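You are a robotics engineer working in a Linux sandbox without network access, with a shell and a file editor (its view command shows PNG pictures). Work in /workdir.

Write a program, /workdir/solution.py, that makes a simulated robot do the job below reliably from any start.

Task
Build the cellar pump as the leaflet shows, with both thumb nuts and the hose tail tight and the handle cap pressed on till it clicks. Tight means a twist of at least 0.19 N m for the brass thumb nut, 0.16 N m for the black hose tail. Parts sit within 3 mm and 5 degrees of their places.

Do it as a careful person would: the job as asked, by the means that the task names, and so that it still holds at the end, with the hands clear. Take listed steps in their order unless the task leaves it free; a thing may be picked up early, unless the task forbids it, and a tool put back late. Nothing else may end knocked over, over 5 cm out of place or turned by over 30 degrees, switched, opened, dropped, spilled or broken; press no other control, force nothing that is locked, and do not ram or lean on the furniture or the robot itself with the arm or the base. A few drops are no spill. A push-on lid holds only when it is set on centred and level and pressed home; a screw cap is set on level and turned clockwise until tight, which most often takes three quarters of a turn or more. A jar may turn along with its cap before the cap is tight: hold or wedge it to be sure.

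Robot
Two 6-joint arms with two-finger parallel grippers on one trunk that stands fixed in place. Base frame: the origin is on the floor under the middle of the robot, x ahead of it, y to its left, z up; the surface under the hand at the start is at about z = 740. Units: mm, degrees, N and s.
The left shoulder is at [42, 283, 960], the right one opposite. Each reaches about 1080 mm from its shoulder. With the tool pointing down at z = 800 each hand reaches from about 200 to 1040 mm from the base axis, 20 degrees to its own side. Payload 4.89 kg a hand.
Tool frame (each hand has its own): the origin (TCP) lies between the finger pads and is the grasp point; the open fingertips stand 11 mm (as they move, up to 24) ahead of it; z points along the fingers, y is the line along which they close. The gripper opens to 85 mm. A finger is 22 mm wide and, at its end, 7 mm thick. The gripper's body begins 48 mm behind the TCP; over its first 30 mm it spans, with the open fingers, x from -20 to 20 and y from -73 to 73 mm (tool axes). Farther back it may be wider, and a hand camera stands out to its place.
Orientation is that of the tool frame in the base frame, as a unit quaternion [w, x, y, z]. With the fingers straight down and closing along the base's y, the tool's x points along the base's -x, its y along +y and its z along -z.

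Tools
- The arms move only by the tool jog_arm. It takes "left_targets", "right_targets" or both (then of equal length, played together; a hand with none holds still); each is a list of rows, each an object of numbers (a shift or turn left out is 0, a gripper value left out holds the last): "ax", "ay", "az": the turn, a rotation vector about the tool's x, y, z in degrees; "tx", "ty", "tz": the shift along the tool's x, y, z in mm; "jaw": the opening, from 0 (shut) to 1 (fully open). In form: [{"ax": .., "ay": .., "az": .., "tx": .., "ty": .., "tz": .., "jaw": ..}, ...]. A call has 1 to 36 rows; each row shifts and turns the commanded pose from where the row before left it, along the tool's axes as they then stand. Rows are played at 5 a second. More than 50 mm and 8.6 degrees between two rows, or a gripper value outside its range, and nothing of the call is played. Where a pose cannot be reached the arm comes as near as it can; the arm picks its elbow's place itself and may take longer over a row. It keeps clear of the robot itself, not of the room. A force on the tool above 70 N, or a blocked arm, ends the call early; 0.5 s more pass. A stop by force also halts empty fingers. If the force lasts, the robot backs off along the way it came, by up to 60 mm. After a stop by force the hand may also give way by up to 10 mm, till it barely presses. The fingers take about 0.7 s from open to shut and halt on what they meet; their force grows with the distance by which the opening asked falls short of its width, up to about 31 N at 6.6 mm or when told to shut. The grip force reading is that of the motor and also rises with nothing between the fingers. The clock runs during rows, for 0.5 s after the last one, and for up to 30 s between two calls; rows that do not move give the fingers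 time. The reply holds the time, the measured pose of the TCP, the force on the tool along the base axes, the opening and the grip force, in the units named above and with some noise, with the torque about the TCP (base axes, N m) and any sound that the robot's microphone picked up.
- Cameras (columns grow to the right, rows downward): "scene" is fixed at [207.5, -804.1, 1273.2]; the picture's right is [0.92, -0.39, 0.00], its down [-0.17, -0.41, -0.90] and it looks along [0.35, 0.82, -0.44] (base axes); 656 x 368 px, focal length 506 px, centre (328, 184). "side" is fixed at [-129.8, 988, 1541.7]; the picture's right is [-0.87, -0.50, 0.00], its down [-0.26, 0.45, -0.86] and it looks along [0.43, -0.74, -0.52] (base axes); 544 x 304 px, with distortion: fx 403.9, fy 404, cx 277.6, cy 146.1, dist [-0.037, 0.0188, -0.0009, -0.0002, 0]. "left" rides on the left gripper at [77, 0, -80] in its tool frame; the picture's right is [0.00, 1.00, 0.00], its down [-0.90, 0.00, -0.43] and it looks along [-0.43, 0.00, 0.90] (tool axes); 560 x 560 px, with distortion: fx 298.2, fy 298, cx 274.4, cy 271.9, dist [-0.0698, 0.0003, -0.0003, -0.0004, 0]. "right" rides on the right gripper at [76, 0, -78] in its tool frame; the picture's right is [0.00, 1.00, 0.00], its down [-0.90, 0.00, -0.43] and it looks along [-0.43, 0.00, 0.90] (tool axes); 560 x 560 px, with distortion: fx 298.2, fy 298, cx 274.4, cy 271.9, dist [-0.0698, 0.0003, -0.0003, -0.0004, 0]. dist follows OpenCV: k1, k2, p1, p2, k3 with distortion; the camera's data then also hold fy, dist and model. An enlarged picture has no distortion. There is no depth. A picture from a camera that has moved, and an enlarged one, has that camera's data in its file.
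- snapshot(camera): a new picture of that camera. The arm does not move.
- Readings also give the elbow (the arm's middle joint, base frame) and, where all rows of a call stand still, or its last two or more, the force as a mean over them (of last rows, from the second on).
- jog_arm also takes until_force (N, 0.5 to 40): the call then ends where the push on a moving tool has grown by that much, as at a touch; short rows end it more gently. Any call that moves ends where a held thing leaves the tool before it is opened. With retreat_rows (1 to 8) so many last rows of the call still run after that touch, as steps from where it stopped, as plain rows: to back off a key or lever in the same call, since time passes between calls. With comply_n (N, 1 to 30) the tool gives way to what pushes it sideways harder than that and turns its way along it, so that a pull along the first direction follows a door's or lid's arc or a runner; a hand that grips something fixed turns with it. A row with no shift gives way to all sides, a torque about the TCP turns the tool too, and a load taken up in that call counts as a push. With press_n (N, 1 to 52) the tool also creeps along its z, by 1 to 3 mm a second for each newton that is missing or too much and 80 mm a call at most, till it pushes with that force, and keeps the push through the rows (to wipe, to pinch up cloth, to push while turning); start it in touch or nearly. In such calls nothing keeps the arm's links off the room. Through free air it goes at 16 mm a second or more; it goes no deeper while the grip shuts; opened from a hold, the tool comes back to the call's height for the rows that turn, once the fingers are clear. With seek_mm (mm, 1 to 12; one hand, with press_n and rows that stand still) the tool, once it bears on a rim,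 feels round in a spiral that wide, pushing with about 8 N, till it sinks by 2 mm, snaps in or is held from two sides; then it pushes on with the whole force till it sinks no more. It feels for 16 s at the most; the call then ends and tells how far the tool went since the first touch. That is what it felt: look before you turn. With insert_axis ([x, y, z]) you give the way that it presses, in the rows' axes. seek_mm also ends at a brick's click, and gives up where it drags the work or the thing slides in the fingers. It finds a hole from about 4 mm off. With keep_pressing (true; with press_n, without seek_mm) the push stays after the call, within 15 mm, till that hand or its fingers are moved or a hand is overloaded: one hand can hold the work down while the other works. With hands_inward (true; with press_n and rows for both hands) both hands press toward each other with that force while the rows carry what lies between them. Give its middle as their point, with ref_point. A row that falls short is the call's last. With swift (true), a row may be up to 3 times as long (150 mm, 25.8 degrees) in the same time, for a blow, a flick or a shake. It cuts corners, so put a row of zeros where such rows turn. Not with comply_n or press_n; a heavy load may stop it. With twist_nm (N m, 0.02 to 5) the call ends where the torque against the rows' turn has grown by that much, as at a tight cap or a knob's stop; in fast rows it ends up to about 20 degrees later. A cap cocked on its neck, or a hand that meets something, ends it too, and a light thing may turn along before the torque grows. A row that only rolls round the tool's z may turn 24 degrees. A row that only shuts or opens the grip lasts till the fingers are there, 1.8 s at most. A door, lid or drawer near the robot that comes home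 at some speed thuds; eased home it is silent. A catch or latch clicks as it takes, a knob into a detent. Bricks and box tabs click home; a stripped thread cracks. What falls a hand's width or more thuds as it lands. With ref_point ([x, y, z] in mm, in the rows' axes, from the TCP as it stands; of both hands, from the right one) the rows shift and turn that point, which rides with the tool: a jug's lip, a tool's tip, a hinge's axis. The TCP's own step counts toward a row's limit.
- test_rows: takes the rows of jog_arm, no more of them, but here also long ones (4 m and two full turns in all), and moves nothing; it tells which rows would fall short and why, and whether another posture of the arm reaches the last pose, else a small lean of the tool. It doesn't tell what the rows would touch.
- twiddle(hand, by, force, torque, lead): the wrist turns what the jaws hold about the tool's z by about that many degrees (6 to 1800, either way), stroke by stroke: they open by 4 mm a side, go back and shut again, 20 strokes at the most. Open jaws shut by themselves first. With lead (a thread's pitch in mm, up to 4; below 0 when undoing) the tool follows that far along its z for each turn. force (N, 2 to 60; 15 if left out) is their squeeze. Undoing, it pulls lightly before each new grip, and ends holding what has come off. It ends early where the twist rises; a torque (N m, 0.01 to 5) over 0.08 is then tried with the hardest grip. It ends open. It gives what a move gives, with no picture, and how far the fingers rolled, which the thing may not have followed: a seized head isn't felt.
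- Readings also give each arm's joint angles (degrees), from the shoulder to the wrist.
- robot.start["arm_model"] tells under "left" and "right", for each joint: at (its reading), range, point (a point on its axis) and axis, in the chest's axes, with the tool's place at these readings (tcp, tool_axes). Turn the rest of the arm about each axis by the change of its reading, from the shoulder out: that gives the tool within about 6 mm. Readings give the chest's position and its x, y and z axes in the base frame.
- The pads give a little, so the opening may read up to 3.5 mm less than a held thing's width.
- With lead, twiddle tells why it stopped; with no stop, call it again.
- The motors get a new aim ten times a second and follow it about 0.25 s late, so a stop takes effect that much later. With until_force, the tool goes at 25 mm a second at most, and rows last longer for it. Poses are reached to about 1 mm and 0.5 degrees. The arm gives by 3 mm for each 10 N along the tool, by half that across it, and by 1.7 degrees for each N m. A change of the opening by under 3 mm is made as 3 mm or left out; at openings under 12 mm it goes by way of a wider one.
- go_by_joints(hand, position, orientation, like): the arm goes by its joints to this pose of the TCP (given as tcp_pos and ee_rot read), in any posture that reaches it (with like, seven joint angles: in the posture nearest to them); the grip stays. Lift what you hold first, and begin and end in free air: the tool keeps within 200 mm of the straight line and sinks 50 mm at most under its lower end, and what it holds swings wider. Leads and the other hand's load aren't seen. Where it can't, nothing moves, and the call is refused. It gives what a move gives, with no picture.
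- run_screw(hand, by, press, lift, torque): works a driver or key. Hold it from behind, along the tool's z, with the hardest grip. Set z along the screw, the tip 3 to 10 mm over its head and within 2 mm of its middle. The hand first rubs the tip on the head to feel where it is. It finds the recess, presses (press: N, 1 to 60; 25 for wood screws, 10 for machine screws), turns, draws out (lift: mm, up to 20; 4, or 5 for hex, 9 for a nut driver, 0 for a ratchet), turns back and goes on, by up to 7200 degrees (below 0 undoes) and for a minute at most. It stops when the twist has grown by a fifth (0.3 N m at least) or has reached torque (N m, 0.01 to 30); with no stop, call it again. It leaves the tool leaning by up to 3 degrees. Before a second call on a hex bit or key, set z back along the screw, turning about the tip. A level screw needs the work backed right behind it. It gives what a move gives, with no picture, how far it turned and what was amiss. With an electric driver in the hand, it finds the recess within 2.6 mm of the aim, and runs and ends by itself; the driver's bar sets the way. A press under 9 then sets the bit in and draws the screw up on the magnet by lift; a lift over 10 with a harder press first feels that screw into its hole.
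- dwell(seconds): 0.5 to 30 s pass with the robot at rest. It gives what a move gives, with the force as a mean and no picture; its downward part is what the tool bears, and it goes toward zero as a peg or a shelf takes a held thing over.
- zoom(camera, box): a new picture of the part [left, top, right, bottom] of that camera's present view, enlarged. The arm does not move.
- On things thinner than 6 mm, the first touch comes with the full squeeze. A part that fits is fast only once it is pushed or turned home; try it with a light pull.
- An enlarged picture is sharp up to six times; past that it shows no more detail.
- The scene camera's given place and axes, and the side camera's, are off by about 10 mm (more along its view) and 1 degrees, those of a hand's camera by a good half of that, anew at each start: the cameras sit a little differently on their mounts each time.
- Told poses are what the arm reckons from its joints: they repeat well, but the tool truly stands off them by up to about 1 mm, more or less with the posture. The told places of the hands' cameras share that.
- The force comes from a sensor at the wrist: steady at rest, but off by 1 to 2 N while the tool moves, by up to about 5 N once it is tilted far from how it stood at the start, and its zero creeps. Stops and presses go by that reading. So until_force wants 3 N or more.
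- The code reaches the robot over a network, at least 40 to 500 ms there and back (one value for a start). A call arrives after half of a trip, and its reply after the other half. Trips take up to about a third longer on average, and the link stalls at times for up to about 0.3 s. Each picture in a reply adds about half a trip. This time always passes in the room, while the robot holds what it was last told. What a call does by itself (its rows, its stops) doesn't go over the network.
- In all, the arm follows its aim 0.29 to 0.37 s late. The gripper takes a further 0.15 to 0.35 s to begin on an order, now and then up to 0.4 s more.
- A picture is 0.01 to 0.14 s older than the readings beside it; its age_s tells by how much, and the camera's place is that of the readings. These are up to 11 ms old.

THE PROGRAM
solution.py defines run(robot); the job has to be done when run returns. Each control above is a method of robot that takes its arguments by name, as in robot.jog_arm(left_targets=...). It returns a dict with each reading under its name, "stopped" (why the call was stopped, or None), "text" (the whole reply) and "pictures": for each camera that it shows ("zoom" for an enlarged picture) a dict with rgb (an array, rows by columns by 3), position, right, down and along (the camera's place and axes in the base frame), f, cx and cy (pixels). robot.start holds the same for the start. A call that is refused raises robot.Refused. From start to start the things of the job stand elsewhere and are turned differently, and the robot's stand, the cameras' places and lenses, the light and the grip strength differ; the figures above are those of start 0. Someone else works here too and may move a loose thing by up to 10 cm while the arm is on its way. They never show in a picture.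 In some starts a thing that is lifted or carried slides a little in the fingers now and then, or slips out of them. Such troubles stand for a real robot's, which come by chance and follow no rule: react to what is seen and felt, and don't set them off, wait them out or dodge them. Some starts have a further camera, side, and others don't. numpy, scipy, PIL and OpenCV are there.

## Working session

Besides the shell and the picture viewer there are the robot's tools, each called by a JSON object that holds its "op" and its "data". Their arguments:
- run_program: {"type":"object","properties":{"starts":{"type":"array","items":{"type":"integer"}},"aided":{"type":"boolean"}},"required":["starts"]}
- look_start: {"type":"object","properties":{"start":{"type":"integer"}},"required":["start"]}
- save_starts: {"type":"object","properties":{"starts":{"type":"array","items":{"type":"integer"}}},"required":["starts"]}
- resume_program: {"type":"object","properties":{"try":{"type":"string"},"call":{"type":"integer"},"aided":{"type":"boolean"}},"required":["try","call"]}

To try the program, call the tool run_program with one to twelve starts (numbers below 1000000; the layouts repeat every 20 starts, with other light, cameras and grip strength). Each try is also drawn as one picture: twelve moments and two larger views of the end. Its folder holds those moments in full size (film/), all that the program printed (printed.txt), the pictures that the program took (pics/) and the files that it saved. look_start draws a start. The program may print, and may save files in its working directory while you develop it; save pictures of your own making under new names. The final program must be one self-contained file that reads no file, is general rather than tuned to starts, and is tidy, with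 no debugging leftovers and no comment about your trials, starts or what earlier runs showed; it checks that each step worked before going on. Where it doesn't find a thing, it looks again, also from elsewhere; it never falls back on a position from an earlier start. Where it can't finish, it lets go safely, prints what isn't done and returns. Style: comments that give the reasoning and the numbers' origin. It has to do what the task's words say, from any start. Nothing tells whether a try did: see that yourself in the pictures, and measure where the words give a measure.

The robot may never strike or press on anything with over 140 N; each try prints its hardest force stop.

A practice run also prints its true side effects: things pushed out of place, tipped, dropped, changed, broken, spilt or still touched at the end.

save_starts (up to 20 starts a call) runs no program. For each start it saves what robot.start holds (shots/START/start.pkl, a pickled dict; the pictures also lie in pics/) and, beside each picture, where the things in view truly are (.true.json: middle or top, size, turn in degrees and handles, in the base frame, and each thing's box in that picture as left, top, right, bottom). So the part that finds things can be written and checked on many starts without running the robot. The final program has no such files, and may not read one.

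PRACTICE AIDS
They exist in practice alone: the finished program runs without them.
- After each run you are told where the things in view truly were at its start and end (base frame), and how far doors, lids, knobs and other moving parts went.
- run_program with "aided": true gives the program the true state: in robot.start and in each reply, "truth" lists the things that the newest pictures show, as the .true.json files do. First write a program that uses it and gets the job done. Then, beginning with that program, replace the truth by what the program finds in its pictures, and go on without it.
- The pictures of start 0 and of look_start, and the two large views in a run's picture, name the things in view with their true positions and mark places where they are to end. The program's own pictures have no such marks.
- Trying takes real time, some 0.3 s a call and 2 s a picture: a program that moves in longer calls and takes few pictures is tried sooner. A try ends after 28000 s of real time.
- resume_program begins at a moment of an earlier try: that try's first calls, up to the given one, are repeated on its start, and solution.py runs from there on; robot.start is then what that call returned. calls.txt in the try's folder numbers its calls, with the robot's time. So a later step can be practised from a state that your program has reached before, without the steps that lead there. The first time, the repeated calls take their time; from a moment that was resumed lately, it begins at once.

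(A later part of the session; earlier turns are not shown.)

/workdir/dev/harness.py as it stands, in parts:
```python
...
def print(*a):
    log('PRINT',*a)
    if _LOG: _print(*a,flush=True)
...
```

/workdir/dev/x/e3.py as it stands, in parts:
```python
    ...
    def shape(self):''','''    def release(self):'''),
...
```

{"op": "run_program", "data": {"starts": [127,128,129,130,131,132,133,134]}}

```text
start 127: the program ran to its end; ended at 785 s after 325 calls; force stops 0; side effects: none; picture: runs/043_start127/film.png
truly, at the start (base frame, mm): slotted strainer ring middle [524.0, 229.0, 762.0], turned 115.0 degrees; yellow pump casing middle [627.0, 391.0, 774.0], turned -73.0 degrees; white ceramic shaft middle [545.0, -95.0, 785.0], turned -90.0 degrees; red impeller middle [637.0, -126.0, 773.0], turned 76.0 degrees; blue sealing ring middle [743.0, 205.0, 765.0], turned -90.0 degrees; pump motor middle [725.0, -195.0, 796.0], turned -90.0 degrees; green valve poppet middle [570.0, -156.0, 766.0], turned 38.0 degrees; brass thumb nut middle [694.0, 52.0, 760.0], turned -109.0 degrees; brass thumb nut middle [762.0, 114.0, 760.0], turned 118.0 degrees; black hose tail middle [528.0, -221.0, 769.0], turned -46.0 degrees; yellow handle cap middle [770.0, 1.0, 774.0], turned -16.0 degrees; pump foot middle [610.0, 55.0, 791.0], turned -90.0 degrees; pump work board middle [650.0, 55.0, 759.0], turned -90.0 degrees
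truly, at the end (base frame, mm): slotted strainer ring middle [609.0, 55.0, 772.0], turned 144.0 degrees; yellow pump casing middle [586.0, 55.0, 804.0], turned -91.0 degrees; white ceramic shaft middle [609.0, 55.0, 799.0], turned -91.0 degrees; red impeller middle [609.0, 55.0, 807.0], turned 74.0 degrees; blue sealing ring middle [609.0, 54.0, 805.0], turned -91.0 degrees; pump motor middle [610.0, 55.0, 853.0], turned -90.0 degrees; green valve poppet middle [541.0, 55.0, 828.0], turned 38.0 degrees; brass thumb nut middle [609.0, -11.0, 823.0], turned 1.0 degrees; brass thumb nut middle [610.0, 121.0, 823.0], turned 4.0 degrees; black hose tail middle [541.0, 55.0, 842.0], turned -68.0 degrees; yellow handle cap middle [610.0, 55.0, 911.0], turned 90.0 degrees
The pump is built.

start 128: the program ran to its end; ended at 869 s after 323 calls; force stops 0; side effects: none; picture: runs/043_start128/film.png
truly, at the start (base frame, mm): slotted strainer ring middle [472.0, 105.0, 762.0], turned 179.0 degrees; yellow pump casing middle [658.0, 202.0, 774.0], turned -15.0 degrees; white ceramic shaft middle [495.0, -245.0, 785.0], turned -90.0 degrees; red impeller middle [563.0, -280.0, 773.0], turned 41.0 degrees; blue sealing ring middle [693.0, 55.0, 765.0], turned -90.0 degrees; pump motor middle [687.0, -433.0, 796.0], turned -112.0 degrees; green valve poppet middle [457.0, -317.0, 766.0], turned -15.0 degrees; brass thumb nut middle [697.0, -116.0, 760.0], turned -170.0 degrees; brass thumb nut middle [648.0, -110.0, 760.0], turned -73.0 degrees; black hose tail middle [517.0, -411.0, 769.0], turned 23.0 degrees; yellow handle cap middle [667.0, -204.0, 774.0], turned -130.0 degrees; pump foot middle [560.0, -95.0, 791.0], turned -90.0 degrees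; pump work board middle [600.0, -95.0, 759.0], turned -90.0 degrees; pump leaflet middle [879.0, -68.0, 873.0], turned -90.0 degrees
truly, at the end (base frame, mm): slotted strainer ring middle [561.0, -94.0, 772.0], turned 150.0 degrees; yellow pump casing middle [537.0, -96.0, 804.0], turned -89.0 degrees; red impeller middle [560.0, -95.0, 807.0], turned -117.0 degrees; blue sealing ring middle [560.0, -96.0, 805.0], turned -85.0 degrees; pump motor middle [560.0, -94.0, 853.0], turned -89.0 degrees; green valve poppet middle [492.0, -97.0, 828.0], turned -15.0 degrees; brass thumb nut middle [559.0, -28.0, 823.0], turned 91.0 degrees; brass thumb nut middle [561.0, -160.0, 823.0], turned 46.0 degrees; black hose tail middle [492.0, -96.0, 842.0], turned -65.0 degrees; yellow handle cap middle [560.0, -94.0, 911.0], turned -89.0 degrees
The pump is built.

start 129: the program ran to its end; ended at 910 s after 356 calls; force stops 0; side effects: none; picture: runs/043_start129/film.png
truly, at the start (base frame, mm): slotted strainer ring middle [473.0, 264.0, 762.0], turned -128.0 degrees; yellow pump casing middle [667.0, 310.0, 774.0], turned -76.0 degrees; white ceramic shaft middle [495.0, -145.0, 785.0], turned -90.0 degrees; red impeller middle [570.0, -126.0, 773.0], turned 77.0 degrees; blue sealing ring middle [693.0, 155.0, 765.0], turned -90.0 degrees; pump motor middle [682.0, -306.0, 796.0], turned 88.0 degrees; green valve poppet middle [463.0, -249.0, 766.0], turned -80.0 degrees; brass thumb nut middle [641.0, 46.0, 760.0], turned 21.0 degrees; brass thumb nut middle [620.0, 116.0, 760.0], turned -163.0 degrees; black hose tail middle [400.0, -142.0, 757.0], turned 115.0 degrees; yellow handle cap middle [704.0, -78.0, 774.0], turned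 135.0 degrees; pump foot middle [560.0, 5.0, 791.0], turned -90.0 degrees; pump work board middle [600.0, 5.0, 759.0], turned -90.0 degrees
truly, at the end (base frame, mm): slotted strainer ring middle [559.0, 5.0, 772.0], turned -95.0 degrees; yellow pump casing middle [535.0, 5.0, 804.0], turned -90.0 degrees; white ceramic shaft middle [559.0, 5.0, 799.0], turned -90.0 degrees; red impeller middle [559.0, 5.0, 807.0], turned 74.0 degrees; blue sealing ring middle [559.0, 5.0, 805.0], turned -91.0 degrees; pump motor middle [559.0, 5.0, 853.0], turned 90.0 degrees; green valve poppet middle [490.0, 5.0, 828.0], turned -80.0 degrees; brass thumb nut middle [559.0, 71.0, 823.0], turned -135.0 degrees; brass thumb nut middle [559.0, -61.0, 823.0], turned -44.0 degrees; black hose tail middle [491.0, 5.0, 842.0], turned -100.0 degrees; yellow handle cap middle [559.0, 5.0, 911.0], turned -90.0 degrees
With the handle cap: the handle cap is not where it was.
The pump is built.

start 130: the program ran to its end; ended at 961 s after 332 calls; force stops 0; side effects: none; picture: runs/043_start130/film.png
truly, at the start (base frame, mm): slotted strainer ring middle [486.0, 163.0, 761.0], turned 13.0 degrees; yellow pump casing middle [649.0, 297.0, 774.0], turned 55.0 degrees; white ceramic shaft middle [545.0, -145.0, 785.0], turned -90.0 degrees; red impeller middle [615.0, -168.0, 773.0], turned -166.0 degrees; blue sealing ring middle [743.0, 155.0, 765.0], turned -90.0 degrees; pump motor middle [722.0, -314.0, 796.0], turned -105.0 degrees; green valve poppet middle [567.0, -365.0, 750.0], turned -5.0 degrees; brass thumb nut middle [720.0, 93.0, 760.0], turned -74.0 degrees; brass thumb nut middle [786.0, 64.0, 760.0], turned -115.0 degrees; black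 hose tail middle [481.0, -153.0, 762.0], turned 149.0 degrees; yellow handle cap middle [717.0, -68.0, 774.0], turned 87.0 degrees; pump foot middle [610.0, 5.0, 791.0], turned -90.0 degrees; pump work board middle [650.0, 5.0, 759.0], turned -90.0 degrees; pump leaflet middle [922.0, 5.0, 873.0], turned -90.0 degrees
truly, at the end (base frame, mm): slotted strainer ring middle [609.0, 5.0, 772.0], turned -48.0 degrees; yellow pump casing middle [586.0, 5.0, 804.0], turned -90.0 degrees; white ceramic shaft middle [609.0, 5.0, 799.0], turned -90.0 degrees; red impeller middle [609.0, 5.0, 807.0], turned -167.0 degrees; blue sealing ring middle [609.0, 5.0, 805.0], turned -90.0 degrees; pump motor middle [610.0, 5.0, 853.0], turned -90.0 degrees; green valve poppet middle [541.0, 5.0, 828.0], turned 168.0 degrees; brass thumb nut middle [609.0, 71.0, 823.0], turned -135.0 degrees; brass thumb nut middle [609.0, -61.0, 823.0], turned 41.0 degrees; black hose tail middle [541.0, 5.0, 842.0], turned -104.0 degrees; yellow handle cap middle [610.0, 5.0, 911.0], turned 90.0 degrees
With the valve poppet: the valve poppet cannot be handed over.
The pump is built.

start 131: the program ran to its end; ended at 825 s after 330 calls; force stops 0; side effects: none; picture: runs/043_start131/film.png
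truly, at the start (base frame, mm): slotted strainer ring middle [432.0, 133.0, 759.0], turned 139.0 degrees; yellow pump casing middle [595.0, 295.0, 774.0], turned -74.0 degrees; white ceramic shaft middle [495.0, -195.0, 785.0], turned -90.0 degrees; red impeller middle [581.0, -267.0, 773.0], turned -50.0 degrees; blue sealing ring middle [693.0, 105.0, 765.0], turned -90.0 degrees; pump motor middle [685.0, -317.0, 796.0], turned -88.0 degrees; green valve poppet middle [486.0, -235.0, 766.0], turned 83.0 degrees; brass thumb nut middle [582.0, 83.0, 760.0], turned 162.0 degrees; brass thumb nut middle [691.0, -8.0, 760.0], turned 119.0 degrees; black hose tail middle [488.0, -464.0, 757.0], turned -128.0 degrees; yellow handle cap middle [667.0, -136.0, 774.0], turned 88.0 degrees; pump foot middle [560.0, -45.0, 791.0], turned -90.0 degrees; pump work board middle [600.0, -45.0, 759.0], turned -90.0 degrees
truly, at the end (base frame, mm): slotted strainer ring middle [560.0, -45.0, 772.0], turned 171.0 degrees; yellow pump casing middle [536.0, -45.0, 804.0], turned -90.0 degrees; red impeller middle [559.0, -45.0, 807.0], turned -50.0 degrees; blue sealing ring middle [558.0, -46.0, 805.0], turned 180.0 degrees; pump motor middle [560.0, -45.0, 853.0], turned -90.0 degrees; green valve poppet middle [491.0, -46.0, 828.0], turned 8.0 degrees; brass thumb nut middle [559.0, -111.0, 823.0], turned -87.0 degrees; brass thumb nut middle [560.0, 21.0, 823.0], turned -1.0 degrees; black hose tail middle [491.0, -45.0, 842.0], turned 81.0 degrees; yellow handle cap middle [560.0, -45.0, 911.0], turned 89.0 degrees
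The pump is built.

start 132: the program ran to its end; ended at 815 s after 334 calls; force stops 0; side effects: none; picture: runs/043_start132/film.png
truly, at the start (base frame, mm): slotted strainer ring middle [645.0, 136.0, 762.0], turned 14.0 degrees; yellow pump casing middle [719.0, 297.0, 774.0], turned 159.0 degrees; white ceramic shaft middle [645.0, -195.0, 785.0], turned -90.0 degrees; red impeller middle [780.0, -179.0, 773.0], turned 49.0 degrees; blue sealing ring middle [843.0, 105.0, 765.0], turned -90.0 degrees; pump motor middle [763.0, -358.0, 796.0], turned -114.0 degrees; green valve poppet middle [551.0, -245.0, 754.0], turned -57.0 degrees; brass thumb nut middle [824.0, 18.0, 760.0], turned -15.0 degrees; brass thumb nut middle [806.0, -63.0, 760.0], turned -144.0 degrees; black hose tail middle [581.0, -480.0, 757.0], turned 43.0 degrees; yellow handle cap middle [867.0, -156.0, 774.0], turned -18.0 degrees; pump foot middle [710.0, -45.0, 791.0], turned -90.0 degrees; pump work board middle [750.0, -45.0, 759.0], turned -90.0 degrees
truly, at the end (base frame, mm): slotted strainer ring middle [709.0, -44.0, 772.0], turned 43.0 degrees; yellow pump casing middle [686.0, -44.0, 804.0], turned -90.0 degrees; white ceramic shaft middle [709.0, -44.0, 799.0], turned -90.0 degrees; red impeller middle [709.0, -44.0, 807.0], turned 49.0 degrees; blue sealing ring middle [709.0, -45.0, 805.0], turned -91.0 degrees; pump motor middle [709.0, -44.0, 853.0], turned -90.0 degrees; green valve poppet middle [642.0, -44.0, 828.0], turned -56.0 degrees; brass thumb nut middle [710.0, 22.0, 823.0], turned -121.0 degrees; brass thumb nut middle [709.0, -110.0, 823.0], turned -86.0 degrees; black hose tail middle [642.0, -44.0, 842.0], turned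 -41.0 degrees; yellow handle cap middle [709.0, -44.0, 911.0], turned -90.0 degrees
The pump is built.

start 133: the program ran to its end; ended at 825 s after 344 calls; force stops 0; side effects: none; picture: runs/043_start133/film.png
truly, at the start (base frame, mm): slotted strainer ring middle [525.0, 162.0, 758.0], turned 8.0 degrees; yellow pump casing middle [665.0, 295.0, 774.0], turned -4.0 degrees; white ceramic shaft middle [595.0, -145.0, 785.0], turned -90.0 degrees; red impeller middle [767.0, 46.0, 773.0], turned -89.0 degrees; blue sealing ring middle [793.0, 155.0, 765.0], turned -90.0 degrees; pump motor middle [735.0, -358.0, 794.0], turned 140.0 degrees; green valve poppet middle [633.0, -227.0, 766.0], turned -95.0 degrees; brass thumb nut middle [838.0, -215.0, 760.0], turned -86.0 degrees; brass thumb nut middle [741.0, -46.0, 760.0], turned 162.0 degrees; black hose tail middle [500.0, -207.0, 757.0], turned 119.0 degrees; yellow handle cap middle [774.0, -141.0, 774.0], turned -137.0 degrees; pump foot middle [660.0, 5.0, 791.0], turned -90.0 degrees; pump work board middle [700.0, 5.0, 759.0], turned -90.0 degrees
truly, at the end (base frame, mm): slotted strainer ring middle [659.0, 4.0, 772.0], turned 37.0 degrees; yellow pump casing middle [636.0, 4.0, 804.0], turned -90.0 degrees; white ceramic shaft middle [659.0, 4.0, 799.0], turned -91.0 degrees; red impeller middle [659.0, 4.0, 807.0], turned -90.0 degrees; blue sealing ring middle [659.0, 4.0, 805.0], turned 180.0 degrees; pump motor middle [659.0, 4.0, 853.0], turned 90.0 degrees; green valve poppet middle [591.0, 4.0, 828.0], turned -95.0 degrees; brass thumb nut middle [658.0, -62.0, 823.0], turned 48.0 degrees; brass thumb nut middle [659.0, 70.0, 823.0], turned 45.0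 degrees; black hose tail middle [591.0, 5.0, 842.0], turned 175.0 degrees; yellow handle cap middle [659.0, 4.0, 911.0], turned 89.0 degrees
The pump is built.

start 134: the program ran to its end; ended at 917 s after 387 calls; force stops 0; side effects: none; picture: runs/043_start134/film.png
truly, at the start (base frame, mm): slotted strainer ring middle [509.0, 279.0, 762.0], turned -77.0 degrees; yellow pump casing middle [597.0, 419.0, 774.0], turned -23.0 degrees; white ceramic shaft middle [495.0, -45.0, 785.0], turned -90.0 degrees; red impeller middle [570.0, -78.0, 773.0], turned -24.0 degrees; blue sealing ring middle [693.0, 255.0, 765.0], turned -90.0 degrees; pump motor middle [700.0, -220.0, 796.0], turned 84.0 degrees; green valve poppet middle [450.0, -82.0, 766.0], turned -90.0 degrees; brass thumb nut middle [650.0, 177.0, 760.0], turned -171.0 degrees; brass thumb nut middle [650.0, 24.0, 760.0], turned -109.0 degrees; black hose tail middle [439.0, -127.0, 764.0], turned 102.0 degrees; yellow handle cap middle [693.0, -78.0, 774.0], turned -88.0 degrees; pump foot middle [560.0, 105.0, 791.0], turned -90.0 degrees; pump work board middle [600.0, 105.0, 759.0], turned -90.0 degrees; pump leaflet middle [872.0, 105.0, 873.0], turned -90.0 degrees
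truly, at the end (base frame, mm): slotted strainer ring middle [559.0, 105.0, 772.0], turned -47.0 degrees; yellow pump casing middle [535.0, 105.0, 804.0], turned -90.0 degrees; white ceramic shaft middle [559.0, 105.0, 799.0], turned -90.0 degrees; red impeller middle [559.0, 106.0, 807.0], turned -25.0 degrees; blue sealing ring middle [559.0, 106.0, 805.0], turned 180.0 degrees; pump motor middle [559.0, 105.0, 853.0], turned 90.0 degrees; green valve poppet middle [491.0, 105.0, 828.0], turned -90.0 degrees; brass thumb nut middle [559.0, 171.0, 823.0], turned -136.0 degrees; brass thumb nut middle [559.0, 39.0, 823.0], turned 41.0 degrees; black hose tail middle [491.0, 106.0, 842.0], turned -103.0 degrees; yellow handle cap middle [559.0, 105.0, 911.0], turned -90.0 degrees
With the thumb nut: an arm was stopped: stopped in row 8 (left hand): the held thing left the tool; the commanded pose is now the measured one.
With the thumb nut: the thumb nut has moved.
With the thumb nut: an arm was stopped: stopped in row 2 (right hand): the held thing left the tool; the commanded pose is now the measured one.
The pump is built.
```

```bash
cd /workdir; md5sum solution.py dev/old/solution_final_b.py runs/04[23]_start*/solution.py | awk '{print $1}' | sort | uniq -c; python3 - <<'E'
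import cv2,numpy as np,glob,os
def cell(im,t,w=380,h=380):
    s=min(w/im.shape[1],h/im.shape[0]); im=cv2.resize(im,None,fx=s,fy=s,interpolation=cv2.INTER_AREA)[:h,:w]
    c=np.zeros((h,w,3),np.uint8); c[:im.shape[0],:im.shape[1]]=im; cv2.putText(c,t,(5,20),0,.6,(0,255,255),2); return c
rows=[]
for s in (128,131):
    hits=[]
    for f in sorted(glob.glob(f'runs/043_start{s}/pics/*_zoom.png')):
        im=cv2.imread(f); h=cv2.cvtColor(im,cv2.COLOR_BGR2HSV); H,S,V=h[...,0],h[...,1],h[...,2]
        y=((H>18)&(H<35)&(S>150)).mean(); r=(((H<6)|(H>172))&(S>130)).mean(); b=((H>100)&(H<122)&(S>160)).mean()
        if y>.08 and r>.004 and b>.01: hits.append(f)
    print(s,[os.path.basename(f) for f in hits])
    hits=([hits[0]]*2+hits)[-2:]
    rows+= [cell(cv2.imread(f),f'{s} {os.path.basename(f)[:3]}') for f in hits]
top=np.hstack(rows)
ends=[cell(cv2.imread(sorted(glob.glob(f'runs/043_start{s}/film/*.png'))[-1]),str(s),380,214) for s in range(127,135)]
cv2.imwrite('/tmp/chk43.png',np.vstack([top,np.hstack(ends[:4]),np.hstack(ends[4:])]))
E
grep -n "cannot be handed over" -B22 -A12 solution.py; sed -n 1995,2050p solution.py
```

```text
     22 5935d886b128f660238b3fe3ec24974f
128 ['134_zoom.png', '139_zoom.png', '141_zoom.png']
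131 ['136_zoom.png', '144_zoom.png']
1768-            if norm((T - self.foot @ piece.seat)[:2, 3]) < 14 and (piece.part is not CAP or self.clicked()):
1769-                if self.check(piece, [hand]):
1770-                    return None
1771-            if choice and off < 6 and turned < 8:
1772-                piece.misses.pop()
1773-                return self.close_on(hand, piece, piece.rest, grip, width, sketch.view)
1774-        raise Trouble(f'no grip on the {piece.name} was found')
1775-
1776-    def hand_over(self, piece):
1777-        """Passes a piece that is held across or from below to the other hand, which takes it from above.
1778-        The two tools meet in a V, high over the free front of the bench."""
1779-        giver, taker = piece.hand, self.other(piece.hand)
1780-        half = piece.slant() / 2
1781-        meeting = shift(self.foot[0, 3] - 120, self.foot[1, 3], self.foot[2, 3] + 200)
1782-        meeting[:3, :3] = Rotation.align_vectors([place(turn(x=way * giver.sign * half), UP) for way in (-1, 1)],
1783-                                                 [-UP, piece.grasp[:3, 2]])[0].as_matrix()
1784-        self.travel(giver, meeting)
1785-        self.measure_held(piece, [giver.look(piece.points())])
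1786-        choices = [(merit - abs(posture(piece.pose @ grip)[5]) / 60, grip)
1787-                   for merit, grip in self.grips_beside(piece, inv(piece.grasp), giver.gap)
1788-                   if taker.reach(piece.pose @ grip) is not None]
1789-        if not choices:
1790:            raise Trouble(f'the {piece.name} cannot be handed over')
1791-        _, grip = best_of(choices)
1792-        ready = piece.pose @ grip @ shift(z=piece.tip - piece.part.height - 20)
1793-        self.move(taker, ready @ shift(z=-70), piece.opened(piece.width))
1794-        taker.go(ready, speed=0.5)
1795-        view = taker.look(piece.points())
1796-        support, at = self.measure_near(piece, piece.pose, view)
1797-        if support < FAINT:
1798-            raise Trouble(f'the other hand does not see the {piece.name}')
1799-        self.close_on(taker, piece, at, grip, piece.width, view)
1800-        giver.jaws(piece.opened(giver.gap + 4))
1801-        taker.go(taker.aim @ shift(z=-60), speed=0.5)
1802-        giver.go(giver.aim @ shift(z=-80), speed=0.5)
        if not piece.fitted and not piece.hand:
            self.pick(piece)
            if piece.hand and ASLANT < piece.slant() < ACROSS:
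                self.put_down(piece)
                self.pick(piece)
        if piece.hand:
            self.put_on(piece, careful)
        # The motor rocks on the soft seal, so no nut is tightened till both are down.
        last = all(other.fitted for other in self.pieces if other.part is piece.part)
        piece.done = self.screw_on(piece, last) if piece.twist else True

    def recover(self, piece, anew):
        """After a trouble: draws the empty hands back, and gives up a piece that has left the
        fingers or is guided by the pump. One that is held aslant, or with `anew` any, is set down."""
        if piece.pose is not None and not piece.fitted and (
                not piece.hand or not self.in_hand(piece)
                or self.seated(piece, piece.pose, max(piece.entry - 5, piece.bears))):
            piece.lose()
        for hand in self.hands:
            if hand is not piece.hand and hand.tool[2, 3] < self.foot[2, 3] + 260:
                hand.jaws(piece.opened(max(hand.gap, piece.wrench[1]), tight=True))
                hand.go(hand.eased(hand.aim @ shift(z=-70)), speed=0.4)
        if piece.hand and (anew or piece.slant() > ASLANT):
            self.put_down(piece)

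    def succeeds(self, subject, action, *arguments):
        """Tries an action, and says what went wrong."""
        try:
            action(*arguments)
            return True
        except (Trouble, self.robot.Refused) as trouble:
            print(f'With the {subject}: {trouble}.')
            return False

    def step(self, piece):
        """One step of the leaflet, taken up again after each trouble."""
        for attempt in range(ATTEMPTS):
            if self.succeeds(piece.name, self.fit_piece, piece, attempt > 0 and piece.hand is not None):
                return
            self.succeeds(piece.name, self.recover, piece, attempt % 2 == 1)
        raise Trouble(f'the {piece.name} failed {ATTEMPTS} times')

    def build(self):
        self.find_foot()
        for hand in self.hands:
            self.calibrate(hand)
        for piece in self.steps:
            self.step(piece)

    def leave(self):
        """Sets down what a hand may still hold, and takes both hands away from the pump."""
        for hand in self.hands if self.foot is not None else ():
            if self.held(hand):
                self.succeeds(f'{hand.side} hand', self.put_down, self.held(hand))
            self.succeeds(f'{hand.side} hand', self.park, hand)
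```

View /tmp/chk43.png

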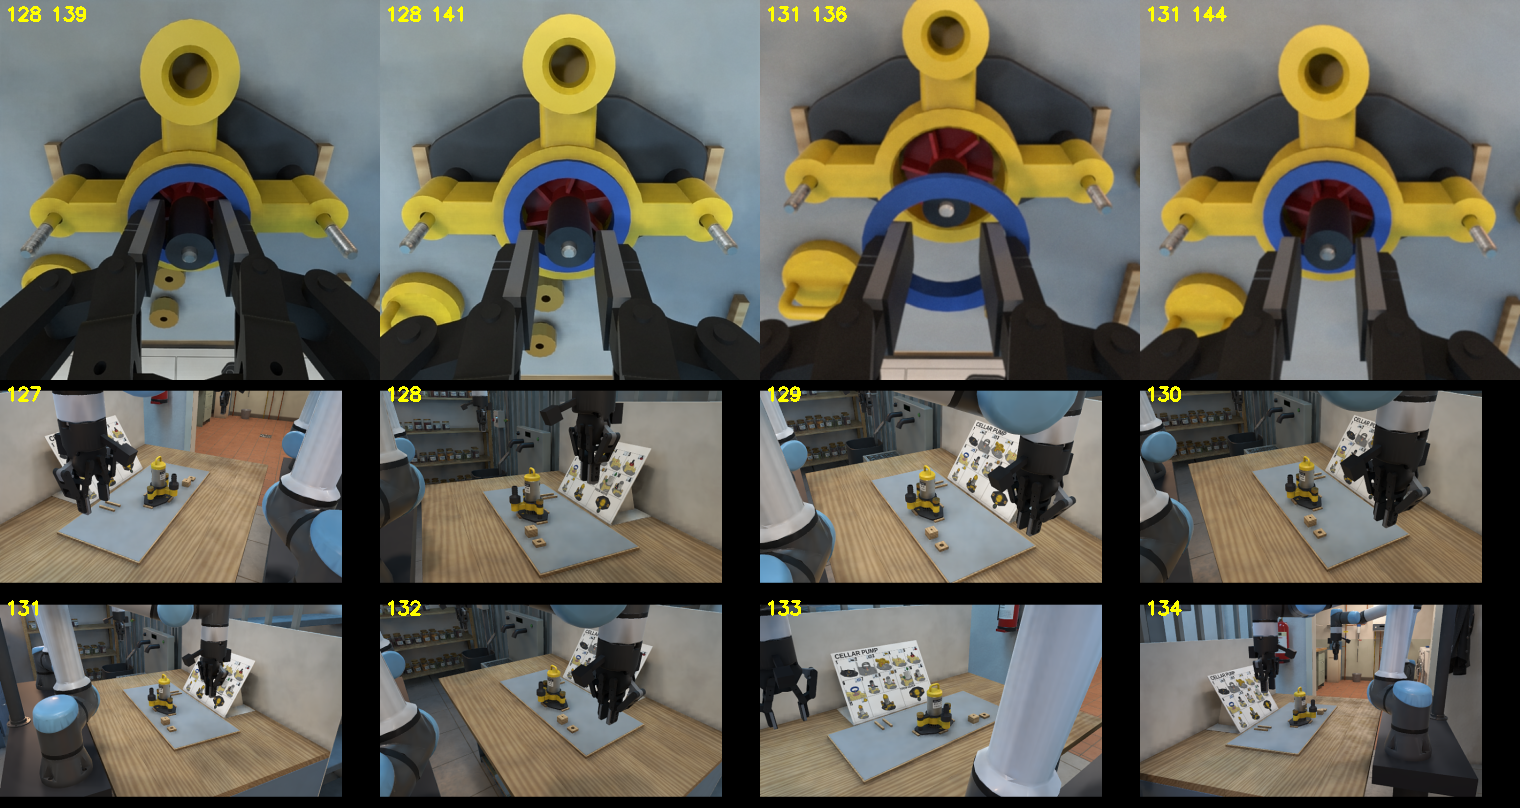

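View /workdir/runs/043_start134/film.png

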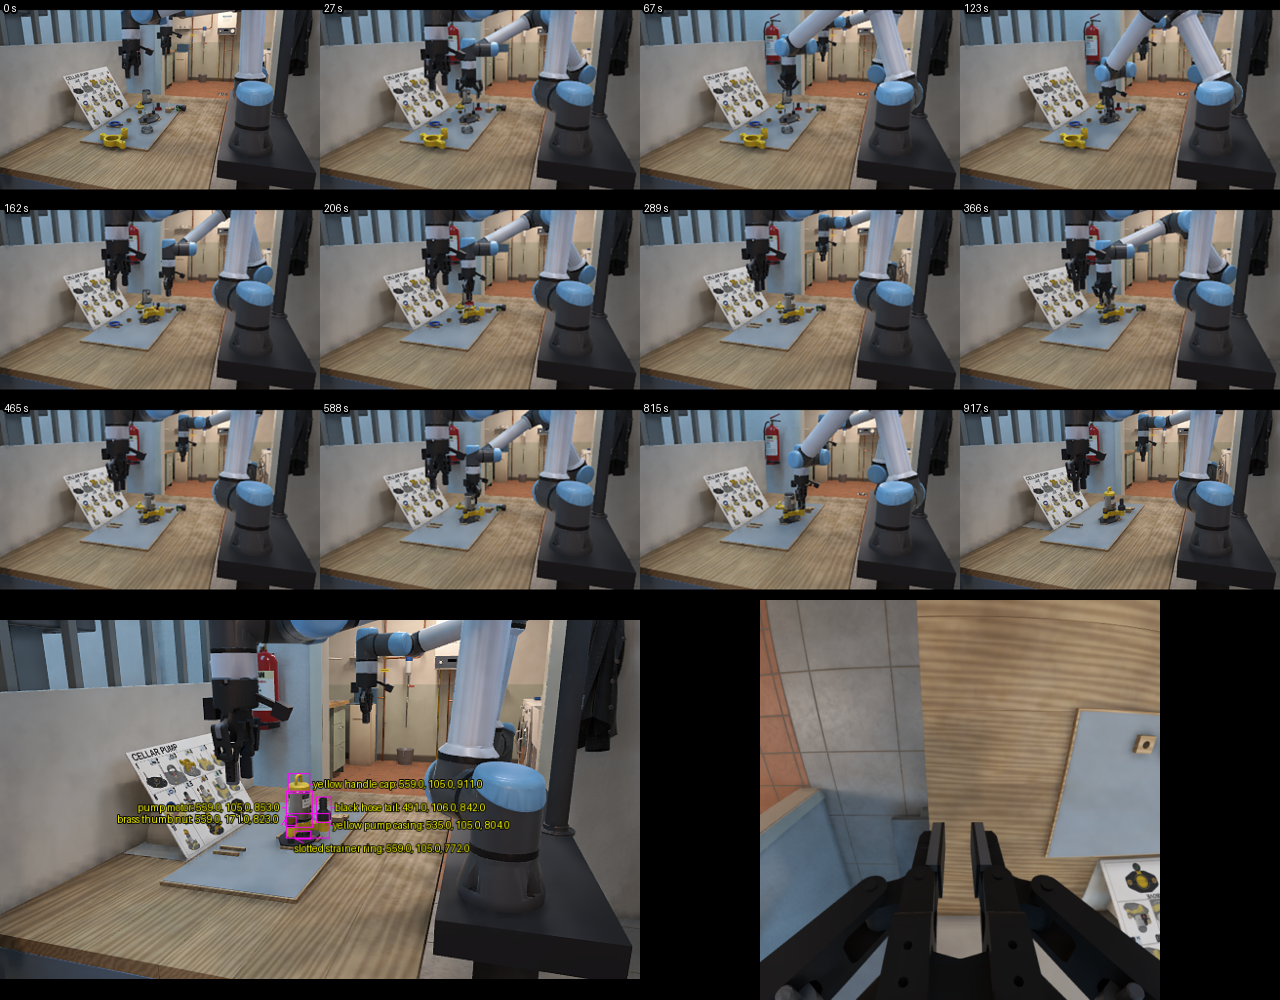

